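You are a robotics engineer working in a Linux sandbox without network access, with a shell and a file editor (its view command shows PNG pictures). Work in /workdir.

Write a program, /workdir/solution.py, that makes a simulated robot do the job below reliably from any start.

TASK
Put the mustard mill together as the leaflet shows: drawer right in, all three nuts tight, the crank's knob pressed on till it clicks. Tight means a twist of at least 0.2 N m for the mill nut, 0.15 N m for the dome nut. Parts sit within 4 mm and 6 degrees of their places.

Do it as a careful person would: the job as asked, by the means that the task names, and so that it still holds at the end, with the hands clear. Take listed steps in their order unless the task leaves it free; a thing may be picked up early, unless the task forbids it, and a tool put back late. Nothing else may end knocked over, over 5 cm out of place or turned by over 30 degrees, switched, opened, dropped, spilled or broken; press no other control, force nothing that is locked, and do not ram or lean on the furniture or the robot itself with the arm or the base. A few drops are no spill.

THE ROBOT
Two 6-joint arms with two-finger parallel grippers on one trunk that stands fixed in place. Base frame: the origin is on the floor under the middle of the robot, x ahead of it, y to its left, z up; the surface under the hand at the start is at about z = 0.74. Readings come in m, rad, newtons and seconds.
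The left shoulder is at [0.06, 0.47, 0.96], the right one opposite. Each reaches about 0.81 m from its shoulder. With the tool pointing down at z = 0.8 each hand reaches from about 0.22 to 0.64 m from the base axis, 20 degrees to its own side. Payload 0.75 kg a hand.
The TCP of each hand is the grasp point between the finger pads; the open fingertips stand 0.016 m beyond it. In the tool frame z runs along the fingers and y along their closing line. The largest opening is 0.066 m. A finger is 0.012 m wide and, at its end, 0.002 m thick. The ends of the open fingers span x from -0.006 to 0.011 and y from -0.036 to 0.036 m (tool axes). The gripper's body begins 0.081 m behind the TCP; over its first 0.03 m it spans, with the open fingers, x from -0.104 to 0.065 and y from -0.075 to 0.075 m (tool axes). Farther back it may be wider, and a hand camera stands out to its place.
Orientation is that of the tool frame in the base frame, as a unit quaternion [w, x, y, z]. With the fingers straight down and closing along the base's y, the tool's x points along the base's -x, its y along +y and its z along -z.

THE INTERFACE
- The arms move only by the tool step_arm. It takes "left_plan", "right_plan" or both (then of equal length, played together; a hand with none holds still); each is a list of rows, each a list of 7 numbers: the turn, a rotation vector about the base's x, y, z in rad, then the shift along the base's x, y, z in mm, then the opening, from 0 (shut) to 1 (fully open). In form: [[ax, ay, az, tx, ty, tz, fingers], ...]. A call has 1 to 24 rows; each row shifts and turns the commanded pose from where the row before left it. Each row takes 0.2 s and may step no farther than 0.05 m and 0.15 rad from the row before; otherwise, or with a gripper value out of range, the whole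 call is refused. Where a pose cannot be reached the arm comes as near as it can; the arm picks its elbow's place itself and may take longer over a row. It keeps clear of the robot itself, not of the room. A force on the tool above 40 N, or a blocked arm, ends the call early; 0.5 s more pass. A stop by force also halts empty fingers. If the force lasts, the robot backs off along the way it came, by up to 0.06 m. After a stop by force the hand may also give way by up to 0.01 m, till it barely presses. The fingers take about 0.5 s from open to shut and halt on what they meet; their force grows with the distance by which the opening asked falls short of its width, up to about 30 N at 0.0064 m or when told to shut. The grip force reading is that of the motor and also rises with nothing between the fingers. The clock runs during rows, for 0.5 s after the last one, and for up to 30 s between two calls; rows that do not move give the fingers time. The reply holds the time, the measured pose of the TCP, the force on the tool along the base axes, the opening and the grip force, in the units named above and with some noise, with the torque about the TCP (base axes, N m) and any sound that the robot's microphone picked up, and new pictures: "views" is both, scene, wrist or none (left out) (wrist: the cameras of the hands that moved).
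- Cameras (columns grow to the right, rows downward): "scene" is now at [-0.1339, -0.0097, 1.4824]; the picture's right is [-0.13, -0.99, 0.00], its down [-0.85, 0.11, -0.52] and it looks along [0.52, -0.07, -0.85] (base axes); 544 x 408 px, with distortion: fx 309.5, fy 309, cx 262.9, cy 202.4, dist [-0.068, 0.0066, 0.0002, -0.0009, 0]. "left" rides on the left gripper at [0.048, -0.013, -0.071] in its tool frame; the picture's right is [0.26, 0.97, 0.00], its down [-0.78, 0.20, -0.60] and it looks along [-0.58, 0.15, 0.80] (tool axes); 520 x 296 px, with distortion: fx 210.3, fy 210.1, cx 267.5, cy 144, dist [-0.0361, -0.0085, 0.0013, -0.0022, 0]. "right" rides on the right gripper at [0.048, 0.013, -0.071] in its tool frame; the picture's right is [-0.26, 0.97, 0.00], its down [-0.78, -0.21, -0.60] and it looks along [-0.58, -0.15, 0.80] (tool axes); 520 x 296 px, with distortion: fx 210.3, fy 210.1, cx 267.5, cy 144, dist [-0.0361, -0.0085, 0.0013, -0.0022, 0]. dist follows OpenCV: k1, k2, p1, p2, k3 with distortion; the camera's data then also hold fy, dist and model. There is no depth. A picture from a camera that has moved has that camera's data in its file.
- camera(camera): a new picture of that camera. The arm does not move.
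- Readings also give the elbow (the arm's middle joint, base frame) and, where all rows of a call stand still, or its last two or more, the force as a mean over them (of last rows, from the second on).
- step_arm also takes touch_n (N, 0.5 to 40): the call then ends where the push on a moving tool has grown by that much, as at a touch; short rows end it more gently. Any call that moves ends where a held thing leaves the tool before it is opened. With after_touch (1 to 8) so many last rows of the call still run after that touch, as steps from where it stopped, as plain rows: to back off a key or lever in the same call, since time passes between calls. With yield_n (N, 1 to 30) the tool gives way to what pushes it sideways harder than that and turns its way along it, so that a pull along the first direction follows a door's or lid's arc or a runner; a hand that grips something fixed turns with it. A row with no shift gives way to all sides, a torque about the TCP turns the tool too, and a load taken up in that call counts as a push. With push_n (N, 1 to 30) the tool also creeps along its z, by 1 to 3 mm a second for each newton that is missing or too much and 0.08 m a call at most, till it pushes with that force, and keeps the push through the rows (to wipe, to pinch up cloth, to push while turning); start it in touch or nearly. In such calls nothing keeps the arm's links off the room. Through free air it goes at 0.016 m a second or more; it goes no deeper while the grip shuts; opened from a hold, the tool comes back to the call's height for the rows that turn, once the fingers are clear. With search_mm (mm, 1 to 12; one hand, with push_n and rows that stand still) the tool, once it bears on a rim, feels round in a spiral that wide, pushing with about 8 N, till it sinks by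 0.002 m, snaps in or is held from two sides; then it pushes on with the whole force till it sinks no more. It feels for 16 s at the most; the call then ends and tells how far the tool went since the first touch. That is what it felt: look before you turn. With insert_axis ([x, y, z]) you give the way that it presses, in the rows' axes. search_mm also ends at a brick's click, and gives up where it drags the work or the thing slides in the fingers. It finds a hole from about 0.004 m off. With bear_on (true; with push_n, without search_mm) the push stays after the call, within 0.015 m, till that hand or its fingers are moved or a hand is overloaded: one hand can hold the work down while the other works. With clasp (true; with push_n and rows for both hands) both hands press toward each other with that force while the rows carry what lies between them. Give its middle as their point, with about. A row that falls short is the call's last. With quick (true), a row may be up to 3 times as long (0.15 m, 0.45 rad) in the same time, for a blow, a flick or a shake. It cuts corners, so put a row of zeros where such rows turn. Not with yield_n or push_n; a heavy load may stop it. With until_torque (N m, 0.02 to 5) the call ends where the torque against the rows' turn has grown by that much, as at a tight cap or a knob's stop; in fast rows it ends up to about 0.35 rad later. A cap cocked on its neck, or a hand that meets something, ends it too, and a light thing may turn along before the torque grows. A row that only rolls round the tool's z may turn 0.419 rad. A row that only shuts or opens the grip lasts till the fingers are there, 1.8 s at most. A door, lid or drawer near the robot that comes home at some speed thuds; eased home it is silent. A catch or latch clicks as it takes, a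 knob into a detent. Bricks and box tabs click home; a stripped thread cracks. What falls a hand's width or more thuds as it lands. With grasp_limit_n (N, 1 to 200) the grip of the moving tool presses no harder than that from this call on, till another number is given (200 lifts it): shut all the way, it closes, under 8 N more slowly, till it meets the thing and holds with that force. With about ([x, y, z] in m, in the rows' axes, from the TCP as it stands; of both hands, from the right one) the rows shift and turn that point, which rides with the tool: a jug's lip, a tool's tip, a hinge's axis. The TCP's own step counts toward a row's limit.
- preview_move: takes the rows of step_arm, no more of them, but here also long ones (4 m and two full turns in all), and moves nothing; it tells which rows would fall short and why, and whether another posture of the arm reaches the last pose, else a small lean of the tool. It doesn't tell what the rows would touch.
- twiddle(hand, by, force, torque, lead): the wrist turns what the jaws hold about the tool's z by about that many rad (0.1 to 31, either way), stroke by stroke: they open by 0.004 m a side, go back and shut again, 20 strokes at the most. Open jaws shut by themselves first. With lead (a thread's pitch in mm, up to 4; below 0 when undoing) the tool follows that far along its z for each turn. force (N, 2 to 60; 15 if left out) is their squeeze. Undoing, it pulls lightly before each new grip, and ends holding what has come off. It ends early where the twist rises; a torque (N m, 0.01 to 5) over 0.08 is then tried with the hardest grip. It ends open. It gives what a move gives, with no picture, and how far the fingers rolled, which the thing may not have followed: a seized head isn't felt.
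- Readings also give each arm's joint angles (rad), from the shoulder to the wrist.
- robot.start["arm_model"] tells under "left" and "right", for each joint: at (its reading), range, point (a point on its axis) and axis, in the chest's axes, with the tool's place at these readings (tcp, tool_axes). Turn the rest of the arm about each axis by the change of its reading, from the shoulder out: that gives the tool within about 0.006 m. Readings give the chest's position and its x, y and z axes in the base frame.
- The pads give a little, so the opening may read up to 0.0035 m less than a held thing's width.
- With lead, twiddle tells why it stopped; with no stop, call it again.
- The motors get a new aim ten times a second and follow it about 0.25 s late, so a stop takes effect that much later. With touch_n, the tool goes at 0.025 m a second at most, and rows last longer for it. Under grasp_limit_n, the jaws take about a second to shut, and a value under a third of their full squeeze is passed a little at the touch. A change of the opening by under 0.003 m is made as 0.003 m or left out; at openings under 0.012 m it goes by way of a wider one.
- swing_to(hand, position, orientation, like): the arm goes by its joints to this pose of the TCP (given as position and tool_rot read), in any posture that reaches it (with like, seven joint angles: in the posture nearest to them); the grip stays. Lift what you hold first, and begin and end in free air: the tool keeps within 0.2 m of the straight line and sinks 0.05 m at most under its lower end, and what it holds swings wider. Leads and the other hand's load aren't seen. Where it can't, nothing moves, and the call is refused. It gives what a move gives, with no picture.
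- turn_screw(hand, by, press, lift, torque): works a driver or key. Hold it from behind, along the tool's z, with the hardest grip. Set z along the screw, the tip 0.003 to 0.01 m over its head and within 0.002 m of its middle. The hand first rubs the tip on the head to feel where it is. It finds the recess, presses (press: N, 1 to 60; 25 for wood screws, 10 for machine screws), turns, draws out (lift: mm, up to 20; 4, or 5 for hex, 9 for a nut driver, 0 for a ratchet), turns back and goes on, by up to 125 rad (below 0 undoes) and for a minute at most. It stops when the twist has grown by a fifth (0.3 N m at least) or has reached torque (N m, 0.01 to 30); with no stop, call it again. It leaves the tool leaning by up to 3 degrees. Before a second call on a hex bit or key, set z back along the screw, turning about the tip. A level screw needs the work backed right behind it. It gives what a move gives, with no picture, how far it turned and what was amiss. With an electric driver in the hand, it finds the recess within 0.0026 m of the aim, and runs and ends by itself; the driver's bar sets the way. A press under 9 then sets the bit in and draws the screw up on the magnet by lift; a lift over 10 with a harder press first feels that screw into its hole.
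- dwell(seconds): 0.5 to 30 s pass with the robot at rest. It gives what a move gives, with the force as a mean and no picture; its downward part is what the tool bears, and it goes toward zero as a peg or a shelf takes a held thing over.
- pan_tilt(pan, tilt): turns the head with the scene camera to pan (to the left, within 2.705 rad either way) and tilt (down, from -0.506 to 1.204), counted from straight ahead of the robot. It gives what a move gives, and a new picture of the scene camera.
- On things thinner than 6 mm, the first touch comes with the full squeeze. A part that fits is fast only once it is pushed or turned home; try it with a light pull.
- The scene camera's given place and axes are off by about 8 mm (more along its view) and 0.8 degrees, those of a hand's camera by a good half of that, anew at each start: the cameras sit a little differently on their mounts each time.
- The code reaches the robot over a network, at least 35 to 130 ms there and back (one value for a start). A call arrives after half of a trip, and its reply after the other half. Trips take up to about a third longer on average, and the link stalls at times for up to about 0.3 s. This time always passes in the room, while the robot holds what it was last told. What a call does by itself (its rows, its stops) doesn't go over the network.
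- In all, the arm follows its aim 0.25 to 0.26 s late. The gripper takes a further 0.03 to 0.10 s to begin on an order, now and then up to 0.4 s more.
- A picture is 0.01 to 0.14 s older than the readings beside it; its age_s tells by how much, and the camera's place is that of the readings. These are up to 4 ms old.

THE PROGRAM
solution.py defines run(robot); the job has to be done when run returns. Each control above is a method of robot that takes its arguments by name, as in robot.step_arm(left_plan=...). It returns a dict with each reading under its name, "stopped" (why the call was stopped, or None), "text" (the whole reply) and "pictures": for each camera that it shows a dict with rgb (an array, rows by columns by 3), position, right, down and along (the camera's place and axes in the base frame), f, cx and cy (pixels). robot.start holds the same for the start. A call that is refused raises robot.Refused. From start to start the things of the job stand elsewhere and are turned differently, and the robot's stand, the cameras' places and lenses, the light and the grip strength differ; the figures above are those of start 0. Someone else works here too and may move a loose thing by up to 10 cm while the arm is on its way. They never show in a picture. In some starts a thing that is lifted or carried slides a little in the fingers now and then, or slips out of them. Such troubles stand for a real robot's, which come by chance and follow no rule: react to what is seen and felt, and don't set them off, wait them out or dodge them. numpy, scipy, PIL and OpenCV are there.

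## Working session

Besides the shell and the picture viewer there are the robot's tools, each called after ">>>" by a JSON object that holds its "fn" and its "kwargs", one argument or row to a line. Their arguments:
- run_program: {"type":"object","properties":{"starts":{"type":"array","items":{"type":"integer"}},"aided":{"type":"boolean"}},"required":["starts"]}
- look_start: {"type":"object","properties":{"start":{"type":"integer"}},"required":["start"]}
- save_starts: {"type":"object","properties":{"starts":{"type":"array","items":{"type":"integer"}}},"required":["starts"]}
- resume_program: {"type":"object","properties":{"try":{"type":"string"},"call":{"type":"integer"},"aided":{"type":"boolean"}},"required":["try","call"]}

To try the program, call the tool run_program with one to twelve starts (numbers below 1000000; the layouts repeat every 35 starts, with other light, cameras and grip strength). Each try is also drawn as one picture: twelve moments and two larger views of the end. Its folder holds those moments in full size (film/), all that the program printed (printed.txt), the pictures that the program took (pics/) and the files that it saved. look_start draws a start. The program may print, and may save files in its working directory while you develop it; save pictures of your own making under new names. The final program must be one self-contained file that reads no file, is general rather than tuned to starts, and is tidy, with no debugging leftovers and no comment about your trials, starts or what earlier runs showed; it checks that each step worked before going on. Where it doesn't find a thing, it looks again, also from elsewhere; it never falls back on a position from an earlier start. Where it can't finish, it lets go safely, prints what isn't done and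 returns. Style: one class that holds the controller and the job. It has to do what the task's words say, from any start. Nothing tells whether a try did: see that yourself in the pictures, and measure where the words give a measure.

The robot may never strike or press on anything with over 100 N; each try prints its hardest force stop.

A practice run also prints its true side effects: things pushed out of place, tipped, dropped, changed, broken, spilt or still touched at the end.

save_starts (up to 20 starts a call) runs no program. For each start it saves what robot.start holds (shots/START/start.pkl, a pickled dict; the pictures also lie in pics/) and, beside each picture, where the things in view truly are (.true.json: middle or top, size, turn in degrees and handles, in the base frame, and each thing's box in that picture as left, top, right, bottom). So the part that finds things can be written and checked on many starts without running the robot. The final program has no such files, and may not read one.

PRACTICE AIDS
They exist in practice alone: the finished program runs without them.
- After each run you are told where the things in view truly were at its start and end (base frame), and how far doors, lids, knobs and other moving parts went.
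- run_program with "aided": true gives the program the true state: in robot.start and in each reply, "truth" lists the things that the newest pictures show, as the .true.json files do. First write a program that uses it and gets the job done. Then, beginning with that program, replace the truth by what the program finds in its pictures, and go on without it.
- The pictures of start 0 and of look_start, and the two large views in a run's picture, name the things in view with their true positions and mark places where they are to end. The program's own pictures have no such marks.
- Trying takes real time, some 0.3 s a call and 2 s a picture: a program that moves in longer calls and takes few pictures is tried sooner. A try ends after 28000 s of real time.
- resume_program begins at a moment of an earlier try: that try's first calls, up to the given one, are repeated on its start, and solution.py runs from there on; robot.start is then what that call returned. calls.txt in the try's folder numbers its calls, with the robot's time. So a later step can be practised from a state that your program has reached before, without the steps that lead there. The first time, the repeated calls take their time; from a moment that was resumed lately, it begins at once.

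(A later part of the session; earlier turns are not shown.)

```bash
cd /workdir; cat > tab.py <<'E'
import json,collections,os
D=collections.defaultdict(list)
for s in range(38):
    seen={}
    for c in ['scene','left','right']:
        f=f'shots/{s}/pics/000_{c}.true.json'
        if not os.path.exists(f): continue
        for o in json.load(open(f))['things']:
            seen[(o['name'],tuple(o['centre']))]=o
    for (n,c),o in seen.items(): D[n].append((s,o))
for n,l in D.items():
    print(n, l[0][1]['size'], set(tuple(o['size']) for s,o in l))
    print('   '+' | '.join(f"{s}:{o['centre'][0]:.3f},{o['centre'][1]:.3f},{o['centre'][2]:.3f} y{o['yaw']:.0f} t{o['tilt']}" for s,o in l))
E
python3 tab.py
```

```text
mill drawer [0.07, 0.116, 0.036] {(0.07, 0.116, 0.036)}
   0:0.325,0.106,0.766 y4 t0 | 1:0.414,0.133,0.766 y-90 t0 | 2:0.333,0.064,0.766 y-17 t0 | 3:0.347,0.088,0.766 y49 t0 | 4:0.414,0.133,0.766 y-90 t0 | 5:0.380,0.111,0.766 y3 t0 | 6:0.311,0.040,0.766 y8 t0 | 7:0.371,0.156,0.766 y102 t0 | 8:0.414,0.133,0.766 y-90 t0 | 9:0.386,0.098,0.766 y172 t0 | 10:0.414,0.133,0.766 y-90 t0 | 11:0.337,0.054,0.766 y175 t0 | 12:0.353,0.046,0.766 y-58 t0 | 13:0.364,0.083,0.766 y-90 t0 | 14:0.397,0.151,0.766 y80 t0 | 15:0.419,0.152,0.766 y101 t0 | 16:0.321,0.022,0.766 y172 t0 | 17:0.436,0.124,0.766 y-89 t0 | 18:0.414,0.133,0.766 y-90 t0 | 19:0.404,0.170,0.766 y-11 t0 | 20:0.271,-0.023,0.766 y93 t0 | 21:0.421,0.145,0.766 y94 t0 | 22:0.414,0.133,0.766 y-90 t0 | 23:0.414,0.133,0.766 y-90 t0 | 24:0.367,0.098,0.766 y111 t0 | 25:0.414,0.133,0.766 y-90 t0 | 26:0.404,0.096,0.766 y-163 t0 | 27:0.422,0.139,0.766 y-2 t0 | 28:0.414,0.133,0.766 y-90 t0 | 29:0.387,0.130,0.766 y145 t0 | 30:0.414,0.133,0.766 y-90 t0 | 31:0.348,-0.005,0.766 y12 t0 | 32:0.314,0.133,0.766 y-90 t0 | 33:0.433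,0.128,0.766 y-82 t0 | 34:0.398,0.177,0.766 y42 t0 | 35:0.325,0.106,0.766 y5 t0 | 36:0.414,0.133,0.766 y-90 t0 | 37:0.333,0.064,0.766 y-17 t0
grinding ring [0.054, 0.054, 0.026] {(0.054, 0.054, 0.026)}
   0:0.354,-0.250,0.761 y8 t0 | 1:0.367,-0.192,0.761 y-166 t0 | 2:0.320,-0.259,0.761 y-144 t0 | 3:0.316,-0.121,0.761 y43 t0 | 4:0.376,-0.180,0.761 y-64 t0 | 5:0.371,-0.078,0.761 y43 t0 | 6:0.354,-0.272,0.761 y-98 t0 | 7:0.337,0.015,0.761 y-114 t0 | 8:0.374,-0.082,0.761 y99 t0 | 9:0.395,-0.167,0.761 y-90 t0 | 10:0.370,-0.011,0.761 y-110 t0 | 11:0.330,-0.133,0.761 y-50 t0 | 12:0.335,-0.237,0.761 y12 t0 | 13:0.327,-0.148,0.761 y88 t0 | 14:0.431,-0.172,0.761 y-36 t0 | 15:0.414,-0.215,0.761 y-174 t0 | 16:0.341,-0.227,0.761 y-150 t0 | 17:0.561,-0.163,0.761 y163 t0 | 18:0.543,-0.329,0.761 y-119 t0 | 19:0.387,0.040,0.761 y-66 t0 | 20:0.221,-0.146,0.761 y176 t0 | 21:0.356,-0.012,0.761 y-81 t0 | 22:0.534,-0.237,0.761 y5 t0 | 23:0.365,-0.123,0.761 y38 t0 | 24:0.326,-0.329,0.761 y-64 t0 | 25:0.373,0.037,0.761 y154 t0 | 26:0.536,-0.349,0.761 y-84 t0 | 27:0.386,0.014,0.761 y-36 t0 | 28:0.393,0.003,0.761 y72 t0 | 29:0.369,-0.165,0.761 y-15 t0 | 30:0.363,0.005,0.761 y-41 t0 | 31:0.405,-0.328,0.761 y-179 t0 | 32:0.285,0.029,0.761 y-179 t0 | 33:0.376,-0.052,0.761 y-28 t0 | 34:0.388,-0.196,0.761 y-171 t0 | 35:0.354,-0.250,0.761 y8 t0 | 36:0.367,-0.192,0.761 y-166 t0 | 37:0.320,-0.259,0.761 y-144 t0
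grinding cone [0.035, 0.035, 0.123] {(0.035, 0.035, 0.123)}
   0:0.317,-0.113,0.809 y-1 t0 | 1:0.380,-0.074,0.809 y6 t0 | 2:0.582,-0.463,0.809 y24 t0 | 3:0.524,-0.384,0.809 y52 t0 | 4:0.371,-0.066,0.809 y-7 t0 | 5:0.463,-0.194,0.809 y-122 t0 | 6:0.289,-0.094,0.809 y-31 t0 | 7:0.499,-0.156,0.809 y-124 t0 | 8:0.441,-0.307,0.809 y-81 t0 | 9:0.537,-0.180,0.809 y147 t0 | 10:0.435,-0.330,0.809 y151 t0 | 11:0.316,-0.386,0.809 y-79 t0 | 12:0.303,-0.057,0.809 y-73 t0 | 13:0.487,-0.189,0.809 y148 t0 | 14:0.471,-0.260,0.809 y38 t0 | 15:0.389,-0.092,0.809 y-107 t0 | 16:0.448,-0.474,0.809 y-179 t0 | 17:0.361,-0.311,0.809 y-166 t0 | 18:0.415,-0.301,0.809 y-62 t0 | 19:0.381,-0.158,0.809 y11 t0 | 20:0.221,-0.272,0.809 y109 t0 | 21:0.554,-0.179,0.809 y-72 t0 | 22:0.633,-0.365,0.809 y-116 t0 | 23:0.386,-0.016,0.809 y42 t0 | 24:0.333,-0.145,0.809 y11 t0 | 25:0.442,-0.197,0.809 y-31 t0 | 26:0.453,-0.393,0.809 y-13 t0 | 27:0.405,-0.069,0.809 y-31 t0 | 28:0.387,-0.076,0.809 y68 t0 | 29:0.355,-0.291,0.809 y-91 t0 | 30:0.377,-0.078,0.809 y70 t0 | 31:0.307,-0.255,0.809 y11 t0 | 32:0.433,-0.187,0.809 y125 t0 | 33:0.572,-0.336,0.809 y27 t0 | 34:0.376,-0.301,0.809 y105 t0 | 35:0.317,-0.113,0.809 y-1 t0 | 36:0.380,-0.074,0.809 y6 t0 | 37:0.582,-0.463,0.809 y24 t0
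brass hopper [0.083, 0.083, 0.05] {(0.083, 0.083, 0.05)}
   0:0.544,0.202,0.773 y117 t0 | 1:0.575,0.148,0.773 y-90 t0 | 2:0.539,0.059,0.773 y174 t0 | 3:0.551,0.232,0.773 y-31 t0 | 4:0.599,0.148,0.773 y-94 t0 | 5:0.563,0.133,0.773 y150 t0 | 6:0.482,0.105,0.773 y-7 t0 | 7:0.544,0.160,0.773 y115 t0 | 8:0.594,0.197,0.773 y169 t0 | 9:0.575,0.148,0.773 y-90 t0 | 10:0.575,0.148,0.773 y-90 t0 | 11:0.548,0.145,0.773 y-14 t0 | 12:0.553,0.114,0.773 y172 t0 | 13:0.545,0.192,0.773 y-102 t0 | 14:0.577,0.287,0.773 y-180 t0 | 15:0.594,0.285,0.773 y22 t0 | 16:0.557,0.138,0.773 y18 t0 | 17:0.575,0.148,0.773 y-90 t0 | 18:0.580,0.269,0.773 y-94 t0 | 19:0.575,0.148,0.773 y-90 t0 | 20:0.437,0.014,0.773 y166 t0 | 21:0.592,0.211,0.773 y-68 t0 | 22:0.575,0.148,0.773 y-90 t0 | 23:0.603,0.210,0.773 y162 t0 | 24:0.542,0.144,0.773 y92 t0 | 25:0.575,0.148,0.773 y-90 t0 | 26:0.599,0.227,0.773 y68 t0 | 27:0.598,0.144,0.773 y-3 t0 | 28:0.590,0.144,0.773 y163 t0 | 29:0.596,0.233,0.773 y-25 t0 | 30:0.575,0.148,0.773 y-90 t0 | 31:0.525,-0.002,0.773 y-90 t0 | 32:0.482,0.200,0.773 y-5 t0 | 33:0.609,0.280,0.773 y111 t0 | 34:0.610,0.129,0.773 y-89 t0 | 35:0.544,0.202,0.773 y118 t0 | 36:0.575,0.148,0.773 y-90 t0 | 37:0.539,0.059,0.773 y174 t0
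black pillar [0.018, 0.018, 0.058] {(0.018, 0.018, 0.058)}
   0:0.527,-0.206,0.777 y-92 t0 | 0:0.629,-0.342,0.749 y-90 t90 | 1:0.602,-0.163,0.777 y-96 t0 | 1:0.633,-0.122,0.777 y-2 t0 | 2:0.563,-0.400,0.777 y-3 t0 | 2:0.689,-0.361,0.769 y140 t0 | 3:0.563,-0.299,0.777 y134 t0 | 3:0.667,-0.338,0.769 y165 t0 | 4:0.616,-0.249,0.777 y-176 t0 | 4:0.600,-0.172,0.777 y-165 t0 | 5:0.599,-0.226,0.777 y-117 t0 | 5:0.606,-0.126,0.777 y-98 t0 | 6:0.579,-0.346,0.749 y90 t90 | 6:0.483,-0.295,0.777 y-20 t0 | 7:0.569,-0.169,0.777 y162 t0 | 7:0.593,-0.279,0.777 y-25 t0 | 8:0.597,-0.290,0.777 y-102 t0 | 8:0.617,-0.135,0.777 y-1 t0 | 9:0.643,-0.243,0.777 y-96 t0 | 9:0.752,-0.271,0.769 y-88 t0 | 10:0.579,-0.213,0.777 y38 t0 | 10:0.567,-0.274,0.777 y4 t0 | 11:0.718,-0.374,0.769 y109 t0 | 11:0.572,-0.346,0.777 y-26 t0 | 12:0.538,-0.284,0.777 y18 t0 | 12:0.543,-0.322,0.777 y176 t0 | 13:0.561,-0.204,0.777 y44 t0 | 13:0.699,-0.278,0.769 y-80 t0 | 14:0.563,-0.165,0.777 y-93 t0 | 14:0.636,-0.254,0.777 y-120 t0 | 15:0.598,-0.202,0.777 y106 t0 | 15:0.582,-0.149,0.777 y-97 t0 | 16:0.520,-0.307,0.777 y71 t0 | 16:0.583,-0.442,0.777 y22 t0 | 17:0.626,-0.219,0.777 y26 t0 | 17:0.637,-0.270,0.777 y103 t0 | 18:0.587,-0.224,0.777 y132 t0 | 18:0.617,-0.183,0.777 y71 t0 | 19:0.617,-0.296,0.777 y37 t0 | 19:0.568,-0.162,0.777 y3 t0 | 20:0.457,-0.348,0.777 y69 t0 | 20:0.480,-0.429,0.777 y65 t0 | 21:0.785,-0.283,0.769 y69 t0 | 21:0.587,-0.119,0.777 y165 t0 | 22:0.644,-0.202,0.777 y62 t0 | 22:0.711,-0.272,0.769 y86 t0 | 23:0.591,-0.128,0.777 y99 t0 | 23:0.578,-0.176,0.777 y-159 t0 | 24:0.562,-0.248,0.777 y-135 t0 | 24:0.554,-0.168,0.777 y-171 t0 | 25:0.587,-0.210,0.777 y72 t0 | 25:0.615,-0.165,0.777 y91 t0 | 26:0.638,-0.176,0.777 y-85 t0 | 26:0.599,-0.215,0.777 y-152 t0 | 27:0.639,-0.238,0.777 y-25 t0 | 27:0.602,-0.177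,0.777 y14 t0 | 28:0.576,-0.283,0.777 y1 t0 | 28:0.627,-0.296,0.777 y-166 t0 | 29:0.696,-0.309,0.769 y-162 t0 | 29:0.594,-0.206,0.777 y110 t0 | 30:0.714,-0.278,0.769 y-116 t0 | 30:0.668,-0.176,0.765 y-16 t49 | 31:0.571,-0.472,0.777 y-14 t0 | 31:0.550,-0.325,0.777 y135 t0 | 32:0.529,-0.215,0.777 y72 t0 | 32:0.500,-0.298,0.777 y-58 t0 | 33:0.639,-0.164,0.777 y19 t0 | 33:0.760,-0.300,0.769 y90 t0 | 34:0.581,-0.182,0.777 y45 t0 | 34:0.619,-0.294,0.777 y-138 t0 | 35:0.527,-0.206,0.777 y-92 t0 | 35:0.629,-0.342,0.749 y-90 t90 | 36:0.602,-0.163,0.777 y-96 t0 | 36:0.633,-0.122,0.777 y-2 t0 | 37:0.563,-0.400,0.777 y-3 t0 | 37:0.689,-0.361,0.769 y140 t0
mill bridge [0.136, 0.026, 0.01] {(0.136, 0.026, 0.01)}
   0:0.460,0.223,0.760 y-90 t0 | 1:0.510,0.273,0.760 y-90 t0 | 2:0.460,0.173,0.760 y-90 t0 | 3:0.460,0.223,0.760 y-90 t0 | 4:0.510,0.273,0.760 y-90 t0 | 5:0.510,0.273,0.760 y-90 t0 | 6:0.410,0.173,0.760 y-90 t0 | 7:0.460,0.273,0.760 y-90 t0 | 8:0.510,0.273,0.760 y-90 t0 | 9:0.510,0.273,0.760 y-90 t0 | 10:0.510,0.273,0.760 y-90 t0 | 11:0.460,0.173,0.760 y-90 t0 | 12:0.460,0.173,0.760 y-90 t0 | 13:0.460,0.223,0.760 y-90 t0 | 14:0.510,0.273,0.760 y-90 t0 | 15:0.510,0.273,0.760 y-90 t0 | 16:0.460,0.123,0.760 y-90 t0 | 17:0.510,0.273,0.760 y-90 t0 | 18:0.510,0.273,0.760 y-90 t0 | 19:0.510,0.273,0.760 y-90 t0 | 20:0.360,0.123,0.760 y-90 t0 | 21:0.510,0.273,0.760 y-90 t0 | 22:0.510,0.273,0.760 y-90 t0 | 23:0.510,0.273,0.760 y-90 t0 | 24:0.460,0.223,0.760 y-90 t0 | 25:0.510,0.273,0.760 y-90 t0 | 26:0.510,0.223,0.760 y-90 t0 | 27:0.510,0.273,0.760 y-90 t0 | 28:0.510,0.273,0.760 y-90 t0 | 29:0.510,0.223,0.760 y-90 t0 | 30:0.510,0.273,0.760 y-90 t0 | 31:0.460,0.123,0.760 y-90 t0 | 32:0.410,0.273,0.760 y-90 t0 | 33:0.510,0.273,0.760 y-90 t0 | 34:0.510,0.273,0.760 y-90 t0 | 35:0.460,0.223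,0.760 y-90 t0 | 36:0.510,0.273,0.760 y-90 t0 | 37:0.460,0.173,0.760 y-90 t0
red crank [0.101, 0.028, 0.026] {(0.101, 0.028, 0.026)}
   0:0.395,0.255,0.761 y-73 t0 | 1:0.414,0.218,0.761 y-152 t0 | 2:0.329,0.183,0.766 y13 t6 | 3:0.356,0.229,0.765 y162 t23 | 4:0.360,0.263,0.761 y-117 t0 | 5:0.399,0.330,0.761 y-179 t0 | 6:0.325,0.212,0.767 y-86 t6 | 7:0.351,0.325,0.761 y33 t0 | 8:0.411,0.315,0.766 y-33 t8 | 9:0.442,0.247,0.767 y67 t15 | 10:0.430,0.241,0.768 y-45 t10 | 11:0.338,0.214,0.765 y-16 t11 | 12:0.370,0.209,0.767 y119 t7 | 13:0.331,0.197,0.766 y16 t6 | 14:0.463,0.277,0.761 y-96 t0 | 15:0.407,0.297,0.768 y144 t0 | 16:0.356,0.176,0.761 y40 t0 | 17:0.410,0.321,0.761 y52 t0 | 18:0.420,0.275,0.768 y-90 t0 | 19:0.412,0.324,0.765 y119 t6 | 20:0.292,0.180,0.765 y-109 t6 | 21:0.383,0.303,0.761 y-116 t0 | 22:0.421,0.314,0.765 y-164 t12 | 23:0.436,0.255,0.768 y-118 t8 | 24:0.330,0.235,0.761 y91 t0 | 25:0.421,0.222,0.761 y26 t0 | 26:0.430,0.275,0.761 y170 t0 | 27:0.351,0.293,0.761 y-80 t0 | 28:0.434,0.332,0.764 y-96 t6 | 29:0.367,0.265,0.761 y-111 t0 | 30:0.431,0.244,0.768 y-60 t0 | 31:0.369,0.167,0.766 y75 t6 | 32:0.324,0.277,0.766 y-146 t9 | 33:0.374,0.268,0.764 y116 t17 | 34:0.368,0.320,0.761 y80 t0 | 35:0.395,0.255,0.761 y-73 t0 | 36:0.414,0.218,0.761 y-151 t0 | 37:0.329,0.183,0.766 y13 t6
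mill nut [0.026, 0.026, 0.014] {(0.026, 0.026, 0.014)}
   0:0.466,-0.275,0.755 y-166 t0 | 0:0.559,-0.395,0.755 y-13 t0 | 1:0.513,-0.134,0.755 y-134 t0 | 1:0.470,-0.291,0.755 y-19 t0 | 2:0.486,-0.314,0.755 y44 t0 | 2:0.468,-0.458,0.755 y171 t0 | 3:0.417,-0.277,0.755 y47 t0 | 3:0.398,-0.394,0.755 y-31 t0 | 4:0.510,-0.252,0.755 y-90 t0 | 4:0.542,-0.369,0.755 y-83 t0 | 5:0.530,-0.231,0.755 y9 t0 | 5:0.621,-0.334,0.755 y-159 t0 | 6:0.436,-0.401,0.755 y-95 t0 | 6:0.433,-0.462,0.755 y-128 t0 | 7:0.484,-0.257,0.755 y169 t0 | 7:0.467,-0.365,0.755 y131 t0 | 8:0.486,-0.137,0.755 y-36 t0 | 8:0.498,-0.297,0.755 y147 t0 | 9:0.551,-0.275,0.755 y-87 t0 | 9:0.553,-0.318,0.755 y4 t0 | 10:0.463,-0.232,0.755 y103 t0 | 10:0.490,-0.328,0.755 y-123 t0 | 11:0.460,-0.303,0.755 y176 t0 | 11:0.490,-0.453,0.755 y43 t0 | 12:0.452,-0.390,0.755 y127 t0 | 12:0.471,-0.455,0.755 y120 t0 | 13:0.407,-0.292,0.755 y-168 t0 | 13:0.460,-0.362,0.755 y-90 t0 | 14:0.542,-0.249,0.755 y115 t0 | 14:0.527,-0.298,0.755 y8 t0 | 15:0.514,-0.209,0.755 y-127 t0 | 15:0.464,-0.319,0.755 y10 t0 | 16:0.406,-0.336,0.755 y-90 t0 | 16:0.473,-0.401,0.755 y71 t0 | 17:0.520,-0.229,0.755 y46 t0 | 17:0.471,-0.342,0.755 y-93 t0 | 18:0.475,-0.268,0.755 y20 t0 | 18:0.474,-0.357,0.755 y-171 t0 | 19:0.554,-0.203,0.755 y134 t0 | 19:0.503,-0.367,0.755 y-103 t0 | 20:0.391,-0.395,0.755 y-111 t0 | 20:0.383,-0.480,0.755 y-140 t0 | 21:0.476,-0.190,0.755 y82 t0 | 21:0.467,-0.311,0.755 y-31 t0 | 22:0.456,-0.162,0.755 y179 t0 | 22:0.460,-0.269,0.755 y-10 t0 | 23:0.504,-0.207,0.755 y-120 t0 | 23:0.546,-0.288,0.755 y-140 t0 | 24:0.429,-0.241,0.755 y-162 t0 | 24:0.483,-0.350,0.755 y-115 t0 | 25:0.487,-0.266,0.755 y-47 t0 | 25:0.536,-0.297,0.755 y177 t0 | 26:0.489,-0.280,0.755 y-67 t0 | 26:0.535,-0.418,0.755 y-16 t0 | 27:0.552,-0.286,0.755 y-81 t0 | 27:0.582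,-0.365,0.755 y87 t0 | 28:0.535,-0.188,0.755 y-154 t0 | 28:0.537,-0.321,0.755 y5 t0 | 29:0.459,-0.351,0.755 y48 t0 | 29:0.551,-0.378,0.755 y-156 t0 | 30:0.541,-0.260,0.755 y-159 t0 | 30:0.507,-0.334,0.755 y-169 t0 | 31:0.484,-0.327,0.755 y-88 t0 | 31:0.408,-0.435,0.755 y-114 t0 | 32:0.379,-0.227,0.755 y80 t0 | 32:0.469,-0.337,0.755 y-172 t0 | 33:0.480,-0.309,0.755 y179 t0 | 33:0.463,-0.361,0.755 y173 t0 | 34:0.545,-0.240,0.755 y3 t0 | 34:0.524,-0.360,0.755 y-143 t0 | 35:0.466,-0.275,0.755 y-165 t0 | 35:0.559,-0.395,0.755 y-13 t0 | 36:0.513,-0.134,0.755 y-134 t0 | 36:0.470,-0.291,0.755 y-18 t0 | 37:0.486,-0.314,0.755 y44 t0 | 37:0.468,-0.458,0.755 y171 t0
dome nut [0.026, 0.026, 0.019] {(0.026, 0.026, 0.019)}
   0:0.340,-0.351,0.757 y-31 t0 | 1:0.433,-0.176,0.757 y30 t0 | 2:0.409,-0.344,0.757 y-18 t0 | 3:0.365,-0.252,0.757 y114 t0 | 4:0.459,-0.244,0.757 y-10 t0 | 5:0.466,-0.292,0.757 y107 t0 | 6:0.360,-0.387,0.757 y-148 t0 | 7:0.296,-0.227,0.757 y114 t0 | 8:0.378,-0.266,0.757 y154 t0 | 9:0.470,-0.242,0.757 y-42 t0 | 10:0.409,-0.231,0.757 y6 t0 | 11:0.368,-0.396,0.757 y155 t0 | 12:0.411,-0.314,0.757 y-109 t0 | 13:0.292,-0.339,0.757 y115 t0 | 14:0.346,-0.238,0.757 y-87 t0 | 15:0.389,-0.276,0.757 y58 t0 | 16:0.373,-0.378,0.757 y13 t0 | 17:0.380,-0.254,0.757 y167 t0 | 18:0.370,-0.229,0.757 y149 t0 | 19:0.359,-0.274,0.757 y2 t0 | 20:0.307,-0.401,0.757 y99 t0 | 21:0.343,-0.251,0.757 y166 t0 | 22:0.403,-0.108,0.757 y-30 t0 | 23:0.448,-0.260,0.757 y-86 t0 | 24:0.393,-0.317,0.757 y128 t0 | 25:0.405,-0.138,0.757 y-21 t0 | 26:0.433,-0.246,0.757 y-163 t0 | 27:0.411,-0.210,0.757 y3 t0 | 28:0.381,-0.232,0.757 y80 t0 | 29:0.424,-0.260,0.757 y-172 t0 | 30:0.417,-0.158,0.757 y136 t0 | 31:0.322,-0.412,0.757 y-1 t0 | 32:0.284,-0.255,0.757 y-109 t0 | 33:0.428,-0.277,0.757 y8 t0 | 34:0.415,-0.252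,0.757 y-90 t0 | 35:0.340,-0.351,0.757 y-30 t0 | 36:0.433,-0.176,0.757 y30 t0 | 37:0.409,-0.344,0.757 y-18 t0
crank knob [0.026, 0.026, 0.034] {(0.026, 0.026, 0.034)}
   0:0.440,-0.404,0.761 y72 t90 | 1:0.356,-0.273,0.761 y0 t90 | 2:0.349,-0.401,0.761 y75 t90 | 3:0.295,-0.404,0.761 y23 t90 | 4:0.373,-0.282,0.761 y-84 t90 | 5:0.414,-0.358,0.761 y8 t90 | 6:0.289,-0.416,0.761 y35 t90 | 7:0.437,-0.305,0.761 y6 t90 | 8:0.470,-0.364,0.761 y60 t90 | 9:0.363,-0.313,0.761 y-43 t90 | 10:0.372,-0.338,0.761 y-32 t90 | 11:0.304,-0.447,0.761 y-12 t90 | 12:0.340,-0.444,0.761 y-33 t90 | 13:0.352,-0.385,0.761 y-6 t90 | 14:0.403,-0.271,0.761 y-65 t90 | 15:0.366,-0.369,0.761 y-71 t90 | 16:0.310,-0.420,0.761 y52 t90 | 17:0.374,-0.366,0.761 y53 t90 | 18:0.351,-0.322,0.761 y76 t90 | 19:0.404,-0.341,0.761 y26 t90 | 20:0.269,-0.494,0.761 y-26 t90 | 21:0.379,-0.300,0.761 y-73 t90 | 22:0.365,-0.269,0.761 y48 t90 | 23:0.363,-0.284,0.761 y-57 t90 | 24:0.321,-0.411,0.761 y19 t90 | 25:0.350,-0.280,0.761 y59 t90 | 26:0.350,-0.385,0.761 y-70 t90 | 27:0.381,-0.344,0.761 y18 t90 | 28:0.472,-0.359,0.761 y-54 t90 | 29:0.415,-0.372,0.765 y-90 t0 | 30:0.372,-0.313,0.761 y1 t90 | 31:0.359,-0.497,0.761 y-83 t90 | 32:0.345,-0.366,0.761 y104 t90 | 33:0.375,-0.349,0.761 y19 t90 | 34:0.470,-0.285,0.761 y-8 t90 | 35:0.440,-0.404,0.761 y72 t90 | 36:0.356,-0.273,0.761 y0 t90 | 37:0.349,-0.401,0.761 y75 t90
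mill body [0.156, 0.18, 0.146] {(0.156, 0.18, 0.146)}
   0:0.482,-0.067,0.821 y-90 t0 | 1:0.532,-0.017,0.821 y-90 t0 | 2:0.482,-0.117,0.821 y-90 t0 | 3:0.482,-0.067,0.821 y-90 t0 | 4:0.532,-0.017,0.821 y-90 t0 | 5:0.532,-0.017,0.821 y-90 t0 | 6:0.432,-0.117,0.821 y-90 t0 | 7:0.482,-0.017,0.821 y-90 t0 | 8:0.532,-0.017,0.821 y-90 t0 | 9:0.532,-0.017,0.821 y-90 t0 | 10:0.532,-0.017,0.821 y-90 t0 | 11:0.482,-0.117,0.821 y-90 t0 | 12:0.482,-0.117,0.821 y-90 t0 | 13:0.482,-0.067,0.821 y-90 t0 | 14:0.532,-0.017,0.821 y-90 t0 | 15:0.532,-0.017,0.821 y-90 t0 | 16:0.482,-0.167,0.821 y-90 t0 | 17:0.532,-0.017,0.821 y-90 t0 | 18:0.532,-0.017,0.821 y-90 t0 | 19:0.532,-0.017,0.821 y-90 t0 | 20:0.382,-0.167,0.821 y-90 t0 | 21:0.532,-0.017,0.821 y-90 t0 | 22:0.532,-0.017,0.821 y-90 t0 | 23:0.532,-0.017,0.821 y-90 t0 | 24:0.482,-0.067,0.821 y-90 t0 | 25:0.532,-0.017,0.821 y-90 t0 | 26:0.532,-0.067,0.821 y-90 t0 | 27:0.532,-0.017,0.821 y-90 t0 | 28:0.532,-0.017,0.821 y-90 t0 | 29:0.532,-0.067,0.821 y-90 t0 | 30:0.532,-0.017,0.821 y-90 t0 | 31:0.482,-0.167,0.821 y-90 t0 | 32:0.432,-0.017,0.821 y-90 t0 | 33:0.532,-0.017,0.821 y-90 t0 | 34:0.532,-0.017,0.821 y-90 t0 | 35:0.482,-0.067,0.821 y-90 t0 | 36:0.532,-0.017,0.821 y-90 t0 | 37:0.482,-0.117,0.821 y-90 t0
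mill work board [0.76, 0.31, 0.024] {(0.76, 0.31, 0.024)}
   0:0.440,-0.067,0.752 y-90 t0 | 1:0.490,-0.017,0.752 y-90 t0 | 2:0.440,-0.117,0.752 y-90 t0 | 3:0.440,-0.067,0.752 y-90 t0 | 4:0.490,-0.017,0.752 y-90 t0 | 5:0.490,-0.017,0.752 y-90 t0 | 6:0.390,-0.117,0.752 y-90 t0 | 7:0.440,-0.017,0.752 y-90 t0 | 8:0.490,-0.017,0.752 y-90 t0 | 9:0.490,-0.017,0.752 y-90 t0 | 10:0.490,-0.017,0.752 y-90 t0 | 11:0.440,-0.117,0.752 y-90 t0 | 12:0.440,-0.117,0.752 y-90 t0 | 13:0.440,-0.067,0.752 y-90 t0 | 14:0.490,-0.017,0.752 y-90 t0 | 15:0.490,-0.017,0.752 y-90 t0 | 16:0.440,-0.167,0.752 y-90 t0 | 17:0.490,-0.017,0.752 y-90 t0 | 18:0.490,-0.017,0.752 y-90 t0 | 19:0.490,-0.017,0.752 y-90 t0 | 20:0.340,-0.167,0.752 y-90 t0 | 21:0.490,-0.017,0.752 y-90 t0 | 22:0.490,-0.017,0.752 y-90 t0 | 23:0.490,-0.017,0.752 y-90 t0 | 24:0.440,-0.067,0.752 y-90 t0 | 25:0.490,-0.017,0.752 y-90 t0 | 26:0.490,-0.067,0.752 y-90 t0 | 27:0.490,-0.017,0.752 y-90 t0 | 28:0.490,-0.017,0.752 y-90 t0 | 29:0.490,-0.067,0.752 y-90 t0 | 30:0.490,-0.017,0.752 y-90 t0 | 31:0.440,-0.167,0.752 y-90 t0 | 32:0.390,-0.017,0.752 y-90 t0 | 33:0.490,-0.017,0.752 y-90 t0 | 34:0.490,-0.017,0.752 y-90 t0 | 35:0.440,-0.067,0.752 y-90 t0 | 36:0.490,-0.017,0.752 y-90 t0 | 37:0.440,-0.117,0.752 y-90 t0
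mustard mill leaflet [0.42, 0.193, 0.265] {(0.42, 0.193, 0.265)}
   0:0.751,-0.061,0.873 y-100 t0 | 6:0.703,-0.048,0.873 y-80 t0 | 7:0.748,-0.011,0.873 y-83 t0 | 12:0.731,-0.149,0.873 y-92 t0 | 13:0.746,-0.009,0.873 y-88 t0 | 16:0.730,-0.239,0.873 y-85 t0 | 20:0.637,-0.126,0.873 y-87 t0 | 24:0.722,-0.152,0.873 y-93 t0 | 31:0.748,-0.100,0.873 y-99 t0 | 32:0.699,-0.065,0.873 y-101 t0 | 37:0.747,-0.065,0.873 y-86 t0
```

```bash
cd /workdir; cat > lib0.py <<'E'
import numpy as np, time, pickle
from scipy.spatial.transform import Rotation as Rot
np.set_printoptions(precision=4, suppress=True, linewidth=200)
DOWN = np.diag([-1.0, 1.0, -1.0])
def quat_R(q): return Rot.from_quat([q[1], q[2], q[3], q[0]]).as_matrix()
def rot(axis, deg): return Rot.from_rotvec(np.radians(deg) * np.array(axis, float) / np.linalg.norm(axis)).as_matrix()
def rz(d): return rot([0,0,1], d)
def ry(d): return rot([0,1,0], d)
def rx(d): return rot([1,0,0], d)
class X:
    def __init__(s, robot):
        s.r = robot; s.last = robot.start; s.log = []
        s.cmd = {h: s.pose(h) for h in ('left', 'right')}
        s.grip = {'left': 1.0, 'right': 1.0}
    def pose(s, h): return np.array(s.last[h + '_position']), quat_R(s.last[h + '_tool_rot'])
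    def call(s, name, **k):
        r = getattr(s.r, name)(**k)
        s.last = {**s.last, **r}
        s.log.append((name, k, r))
        return r
    def go(s, h, p, R, step=0.03, astep=0.12, settle=2, **k):
        p0, R0 = s.cmd[h]; p = np.array(p, float)
        rv = Rot.from_matrix(R @ R0.T).as_rotvec()
        n = int(max(1, np.ceil(np.linalg.norm(p - p0) / step), np.ceil(np.linalg.norm(rv) / astep)))
        rows = [list(rv / n) + list((p - p0) / n * 1000) + [s.grip[h]]] * n + [[0]*6 + [s.grip[h]]] * settle
        while rows:
            r = s.call('step_arm', **{h + '_plan': rows[:24]}, **k); rows = rows[24:]
            if r['stopped']: print('STOP', r['stopped']); break
        s.cmd[h] = (p, R)
        pp, RR = s.pose(h)
        print(h, 'cmd', p, 'err mm', (pp - p) * 1000, 'deg', np.degrees(Rot.from_matrix(RR @ R.T).as_rotvec()), 'F', s.last[h + '_force'], 'q', s.last[h+'_joint angles'], 't', s.last['clock'])
        return r
    def cam_go(s, h, target, dist, R, **k):
        sg = 1 if h == 'right' else -1
        c = np.array([0.048, 0.013 * sg, -0.071]); a = np.array([-0.58, -0.15 * sg, 0.80])
        return s.go(h, np.array(target) - R @ (c + a * dist), R, **k)
    def snap(s, h):
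        return s.call('camera', camera=h)
    def save(s): pickle.dump(s.log, open('log.pkl', 'wb'))
E
cat > e1.py <<'E'
def run(robot):
    x = X(robot)
    print(robot.start.keys())
    print(robot.start.get('truth'))
    x.go('left', [0.25, 0.3, 1.05], DOWN)
    print(x.last['text'])
    c = np.array([0.751, -0.061, 0.873])
    R = ry(-28) @ DOWN
    u = rz(-10) @ np.array([0, 1, 0.])
    for v in (0.075, 0.0):
        for k in (-0.14, 0, 0.14):
            t = c + u * k + np.array([0.35, 0, 1]) * v
            x.cam_go('right', t, 0.17, R)
            r = x.snap('right')
    print(r['text'], r.keys())
    x.save()
E
cat lib0.py e1.py > solution.py
```

```text
(no output)
```

>>> {"fn": "run_program", "kwargs": {
  "starts": [0],
  "aided": true
}}

```text
start 0: the program ran to its end; ended at 13 s after 13 calls; force stops 0; side effects: none; picture: runs/004_start0/film.png
truly, at the start (base frame, m): mill drawer middle [0.325, 0.106, 0.766], turned 4.0 degrees; grinding ring middle [0.354, -0.25, 0.761], turned 8.0 degrees; grinding cone middle [0.317, -0.113, 0.809], turned -1.0 degrees; brass hopper middle [0.544, 0.202, 0.773], turned 117.0 degrees; black pillar middle [0.527, -0.206, 0.777], turned -92.0 degrees; black pillar middle [0.629, -0.342, 0.749], turned -90.0 degrees; mill bridge middle [0.46, 0.223, 0.76], turned -90.0 degrees; red crank middle [0.395, 0.255, 0.761], turned -73.0 degrees; mill nut middle [0.466, -0.275, 0.755], turned -166.0 degrees; mill nut middle [0.559, -0.395, 0.755], turned -13.0 degrees; dome nut middle [0.34, -0.351, 0.757], turned -31.0 degrees; crank knob middle [0.44, -0.404, 0.761], turned 72.0 degrees; mill body middle [0.482, -0.067, 0.821], turned -90.0 degrees; mill work board middle [0.44, -0.067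, 0.752], turned -90.0 degrees; mustard mill leaflet middle [0.751, -0.061, 0.873], turned -100.0 degrees
truly, at the end (base frame, m): mill drawer middle [0.325, 0.106, 0.766], turned 4.0 degrees; grinding ring middle [0.354, -0.25, 0.761], turned 8.0 degrees; grinding cone middle [0.317, -0.113, 0.809], turned -1.0 degrees; brass hopper middle [0.544, 0.202, 0.773], turned 117.0 degrees; black pillar middle [0.527, -0.206, 0.777], turned -92.0 degrees; black pillar middle [0.629, -0.342, 0.749], turned -90.0 degrees; mill bridge middle [0.46, 0.223, 0.76], turned -90.0 degrees; red crank middle [0.395, 0.255, 0.761], turned -73.0 degrees; mill nut middle [0.466, -0.275, 0.755], turned -166.0 degrees; mill nut middle [0.559, -0.395, 0.755], turned -13.0 degrees; dome nut middle [0.34, -0.351, 0.757], turned -31.0 degrees; crank knob middle [0.44, -0.404, 0.761], turned 72.0 degrees; mill body middle [0.482, -0.067, 0.821], turned -90.0 degrees; mustard mill leaflet middle [0.751, -0.061, 0.873], turned -100.0 degrees; mill work board middle [0.44, -0.067, 0.752], turned -90.0 degrees
48, 0.894]}, {'name': 'mill work board', 'centre': [0.44, -0.067, 0.752], 'size': [0.76, 0.31, 0.024], 'yaw': -90.0, 'tilt': 0, 'foot_top_z': [0.74, 0.764]}, {'name': 'mustard mill leaflet', 'centre': [0.751, -0.061, 0.873], 'size': [0.42, 0.193, 0.265], 'yaw': -100.0, 'tilt': 0, 'foot_top_z': [0.74, 1.005]}]
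left cmd [0.25 0.3  1.05] err mm [-0.1 -1.3  4.8] deg [-0.3438 -0.2292 -0.2292] F [5.8, -6.6, 3.8] q [0.733, -0.344, 0.0, 1.941, 0.003, 1.539, 0.728] t 2.1
clock: 2.1
left_position: [0.2499, 0.2987, 1.0548]
left_tool_rot: [0.002, 0.002, 1.0, -0.003]
left_force: [5.8, -6.6, 3.8]
left_mean force: [4.2, -6.05, 3.5]
left_ft_torque: [-0.02, -0.14, 0.11]
left_gripper_width: 0.066
left_gripper_force: 0.1
left_joint angles: [0.733, -0.344, 0.0, 1.941, 0.003, 1.539, 0.728]
left_elbow: [0.0259, 0.5, 1.262]
right_position: [0.3758, -0.1809, 0.9825]
right_tool_rot: [-0.007, -0.003, 1.0, -0.008]
right_force: [1.9, 0.7, 0.0]
right_mean force: [1.06, 0.32, 0.15]
right_ft_torque: [0.02, 0.06, 0.04]
right_gripper_width: 0.066
right_gripper_force: 0.1
right_joint angles: [0.742, 0.267, 0.0, 1.475, -0.002, 1.419, 0.737]
right_elbow: [0.161, -0.3779, 1.2341]
left joints allow a turn about the tool's z of: [3.665, -2.269]
chest position: [-0.0, 0.0002, 0.96]
chest axes: [[1.0, 0.0, 0.0], [0.0, 1.0, 0.0], [0.0, 0.0, 1.0]]
head pan, tilt: [-0.133, 1.021]
right cmd [ 0.6777 -0.1864  0.9816] err mm [-42.7465   3.6731  -5.8363] deg [0.2781 4.3466 0.3055] F [-9.2, -4.5, -1.6] q [0.524, 0.995, 0.0, 0.286, -0.195, 1.497, 0.499] t 4.8
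right cmd [ 0.7021 -0.0485  0.9816] err mm [ -66.6572 -134.1      -6.3363] deg [0.1947 4.3466 0.1666] F [-7.1, -4.7, -0.2] q [0.524, 1.009, 0.0, 0.26, -0.195, 1.51, 0.497] t 5.6
right cmd [0.7264 0.0894 0.9816] err mm [ -90.4679 -272.1731   -6.6363] deg [ 0.3891  4.4587 -0.1392] F [-5.2, -2.9, 1.1] q [0.524, 1.025, 0.0, 0.23, -0.197, 1.524, 0.499] t 6.4
right cmd [ 0.6515 -0.1864  0.9066] err mm [ -93.0965 -269.2269  -10.7363] deg [ 0.9452  5.0429 -0.0006] F [12.8, 1.5, -2.6] q [0.028, 0.344, 0.0, 1.723, 0.005, 0.675, 0.026] t 9.4
right cmd [ 0.6758 -0.0485  0.9066] err mm [ -96.9072 -271.7      -3.5363] deg [0.3339 4.4587 0.5558] F [-12.1, -4.9, -0.1] q [0.325, 0.461, 0.0, 1.51, -0.169, 0.785, 0.414] t 11.4
right cmd [0.7001 0.0894 0.9066] err mm [ -94.6179 -272.1731   -5.4363] deg [0.0003 4.3466 0.4725] F [-16.0, -9.2, -1.3] q [0.552, 0.766, 0.0, 0.976, -0.239, 1.056, 0.623] t 13.4
taken dict_keys(['stopped', 'text', 'taken', 'truth', 'pictures'])
```

```bash
cd /workdir; ls -R runs/004_start0; cat runs/004_start0/calls.txt | cut -c1-200; python3 -c "
import cv2,glob,numpy as np
fs=sorted(glob.glob('runs/004_start0/pics/*right.png'))
print(fs)
ims=[cv2.resize(cv2.rotate(cv2.imread(f),cv2.ROTATE_180),None,fx=1.6,fy=1.6,interpolation=cv2.INTER_CUBIC) for f in fs[-6:]]
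cv2.imwrite('pics/m1.png',np.vstack([np.hstack(ims[i:i+2]) for i in (0,2,4)]))
"
```

```text
runs/004_start0:
calls.txt
film
film.png
log.pkl
pics
printed.txt
solution.py

runs/004_start0/film:
00_0s.png
01_0s.png
02_6s.png
03_6s.png
04_6s.png
05_6s.png
06_11s.png
07_11s.png
08_11s.png
09_11s.png
10_13s.png
11_13s.png

runs/004_start0/pics:
000_left.json
000_left.png
000_right.json
000_right.png
000_scene.json
000_scene.png
003_right.json
003_right.png
006_right.json
006_right.png
008_right.json
008_right.png
010_right.json
010_right.png
013_right.json
013_right.png
015_right.json
015_right.png
1 2.1 s step_arm
2 4.8 s step_arm
3 4.8 s camera
4 5.6 s step_arm
5 5.6 s camera
6 6.4 s step_arm
7 6.4 s camera
8 9.4 s step_arm
9 9.5 s camera
10 11.4 s step_arm
11 11.5 s camera
12 13.4 s step_arm
13 13.5 s camera
['runs/004_start0/pics/000_right.png', 'runs/004_start0/pics/003_right.png', 'runs/004_start0/pics/006_right.png', 'runs/004_start0/pics/008_right.png', 'runs/004_start0/pics/010_right.png', 'runs/004_start0/pics/013_right.png', 'runs/004_start0/pics/015_right.png']
```

View /workdir/pics/m1.png

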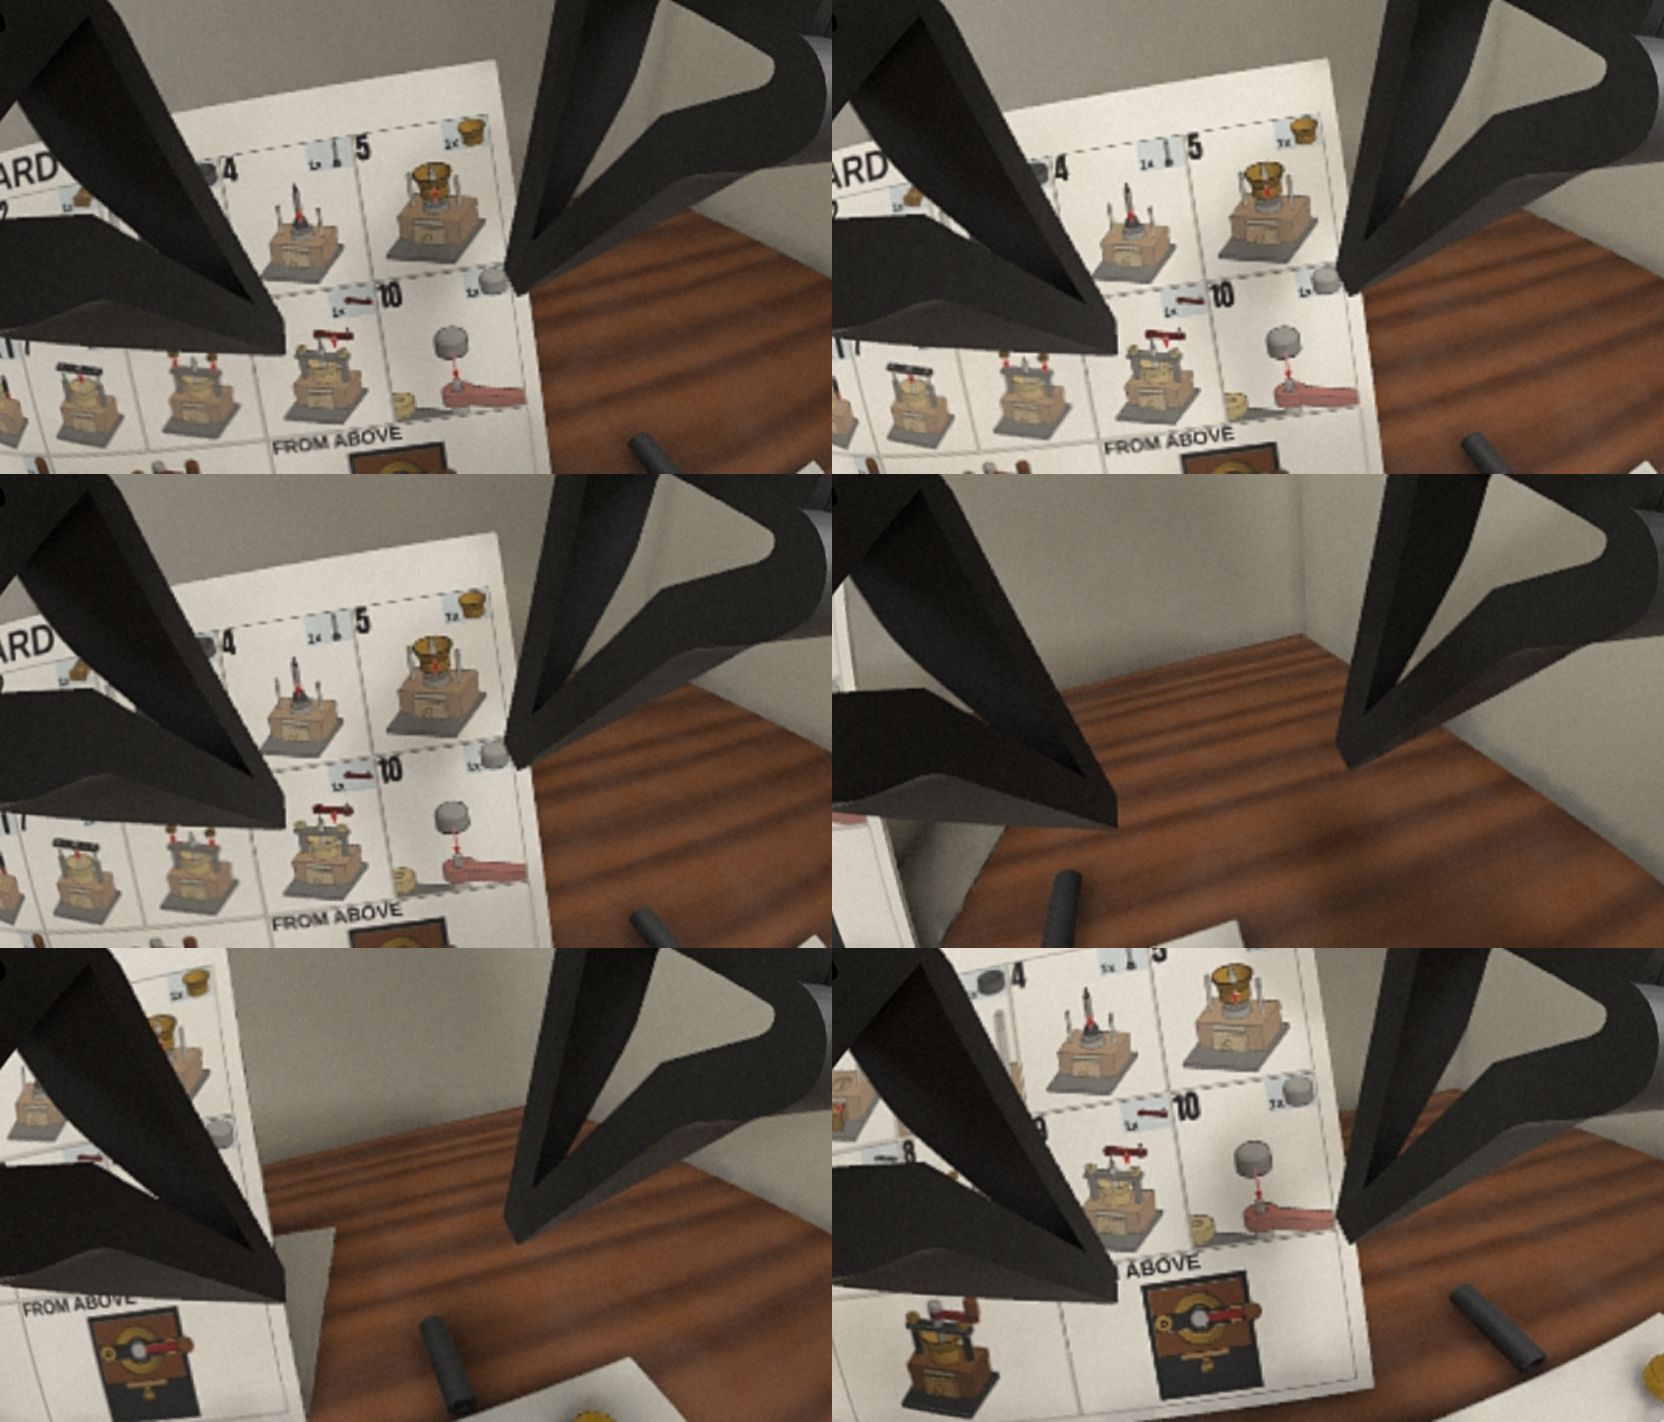

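```bash
cd /workdir; python3 -c "
import pickle
L=pickle.load(open('runs/004_start0/log.pkl','rb'))
for i in (1,3,7): print(L[i][0], L[i][2].keys()); print(L[i][2]['text'][:1500]); print('---')
"; python3 -c "
from PIL import Image
print(Image.open('/workdir/runs/004_start0/film.png').size, Image.open('/workdir/runs/004_start0/film/02_6s.png').size)"
```

```text
step_arm dict_keys(['stopped', 'text', 'clock', 'left_position', 'left_tool_rot', 'left_force', 'left_ft_torque', 'left_gripper_width', 'left_gripper_force', 'left_joint angles', 'left_elbow', 'right_position', 'right_tool_rot', 'right_force', 'right_ft_torque', 'right_gripper_width', 'right_gripper_force', 'right_joint angles', 'right_elbow', 'right hand out of reach, approached as far as the arm can', "right joints allow a turn about the tool's z of", 'chest position', 'chest axes', 'head pan, tilt', 'truth', 'pictures'])
clock: 4.8
left_position: [0.2497, 0.2989, 1.0545]
left_tool_rot: [0.001, 0.002, 1.0, -0.003]
left_force: [4.2, -5.6, 3.1]
left_ft_torque: [-0.05, -0.12, 0.11]
left_gripper_width: 0.066
left_gripper_force: 0.1
left_joint angles: [0.731, -0.346, 0.0, 1.943, 0.003, 1.539, 0.728]
left_elbow: [0.0259, 0.5, 1.262]
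right_position: [0.635, -0.1827, 0.9758]
right_tool_rot: [0.205, -0.002, 0.979, 0.003]
right_force: [-9.2, -4.5, -1.6]
right_ft_torque: [0.15, -0.11, -0.06]
right_gripper_width: 0.066
right_gripper_force: 0.0
right_joint angles: [0.524, 0.995, 0.0, 0.286, -0.195, 1.497, 0.499]
right_elbow: [0.3061, -0.3282, 1.073]
right hand out of reach, approached as far as the arm can: row 10 (row 10: the arm is stretched; short by 0.013 m and 0.017 rad)
right joints allow a turn about the tool's z of: [2.443, -3.491]
chest position: [-0.0, 0.0002, 0.96]
chest axes: [[1.0, 0.0, 0.0], [0.0, 1.0, 0.0], [0.0, 0.0, 1.0]]
head pan, tilt: [-0.133, 1.021]
---
step_arm dict_keys(['stopped', 'text', 'clock', 'left_position', 'left_tool_rot', 'left_force', 'left_ft_torque', 'left_gripper_width', 'left_gripper_force', 'left_joint angles', 'left_elbow', 'right_position', 'right_tool_rot', 'right_force', 'right_ft_torque', 'right_gripper_width', 'right_gripper_force', 'right_joint angles', 'right_elbow', 'right hand out of reach, approached as far as the arm can', "right joints allow a turn about the tool's z of", 'chest position', 'chest axes', 'head pan, tilt', 'truth', 'pictures'])
clock: 5.6
left_position: [0.2496, 0.299, 1.0544]
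left_tool_rot: [0.001, 0.002, 1.0, -0.003]
left_force: [3.3, -5.0, 3.0]
left_ft_torque: [0.0, -0.12, 0.12]
left_gripper_width: 0.066
left_gripper_force: 0.1
left_joint angles: [0.731, -0.346, 0.0, 1.943, 0.003, 1.539, 0.728]
left_elbow: [0.0259, 0.5, 1.262]
right_position: [0.6354, -0.1826, 0.9753]
right_tool_rot: [0.205, -0.001, 0.979, 0.002]
right_force: [-7.1, -4.7, -0.2]
right_ft_torque: [0.19, -0.05, -0.1]
right_gripper_width: 0.066
right_gripper_force: 0.0
right_joint angles: [0.524, 1.009, 0.0, 0.26, -0.195, 1.51, 0.497]
right_elbow: [0.3071, -0.3269, 1.0688]
right hand out of reach, approached as far as the arm can: row 1 (row 1: the arm is stretched; short by 0.027 m and 0.0 rad)
right joints allow a turn about the tool's z of: [2.443, -3.491]
chest position: [-0.0, 0.0002, 0.96]
chest axes: [[1.0, 0.0, 0.0], [0.0, 1.0, 0.0], [0.0, 0.0, 1.0]]
head pan, tilt: [-0.133, 1.021]
---
step_arm dict_keys(['stopped', 'text', 'clock', 'left_position', 'left_tool_rot', 'left_force', 'left_mean force', 'left_ft_torque', 'left_gripper_width', 'left_gripper_force', 'left_joint angles', 'left_elbow', 'right_position', 'right_tool_rot', 'right_force', 'right_mean force', 'right_ft_torque', 'right_gripper_width', 'right_gripper_force', 'right_joint angles', 'right_elbow', "right joints allow a turn about the tool's z of", 'chest position', 'chest axes', 'head pan, tilt', 'truth', 'pictures'])
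clock: 9.4
left_position: [0.2494, 0.2992, 1.0544]
left_tool_rot: [0.0, 0.002, 1.0, -0.003]
left_force: [2.9, -5.4, 0.9]
left_mean force: [3.75, -4.53, 1.82]
left_ft_torque: [-0.05, -0.1, 0.1]
left_gripper_width: 0.066
left_gripper_force: 0.2
left_joint angles: [0.731, -0.346, 0.0, 1.944, 0.003, 1.539, 0.728]
left_elbow: [0.0259, 0.5, 1.262]
right_position: [0.5584, -0.4556, 0.8959]
right_tool_rot: [0.199, 0.002, 0.98, 0.008]
right_force: [12.8, 1.5, -2.6]
right_mean force: [12.24, 0.61, -2.37]
right_ft_torque: [-0.01, 0.15, -0.07]
right_gripper_width: 0.066
right_gripper_force: 0.1
right_joint angles: [0.028, 0.344, 0.0, 1.723, 0.005, 0.675, 0.026]
right_elbow: [0.2169, -0.4661, 1.222]
right joints allow a turn about the tool's z of: [2.967, -2.967]
chest position: [-0.0, 0.0002, 0.96]
chest axes: [[1.0, 0.0, 0.0], [0.0, 1.0, 0.0], [0.0, 0.0, 1.0]]
head pan, tilt: [-0.133, 1.021]
---
(1280, 1000) (640, 400)
```

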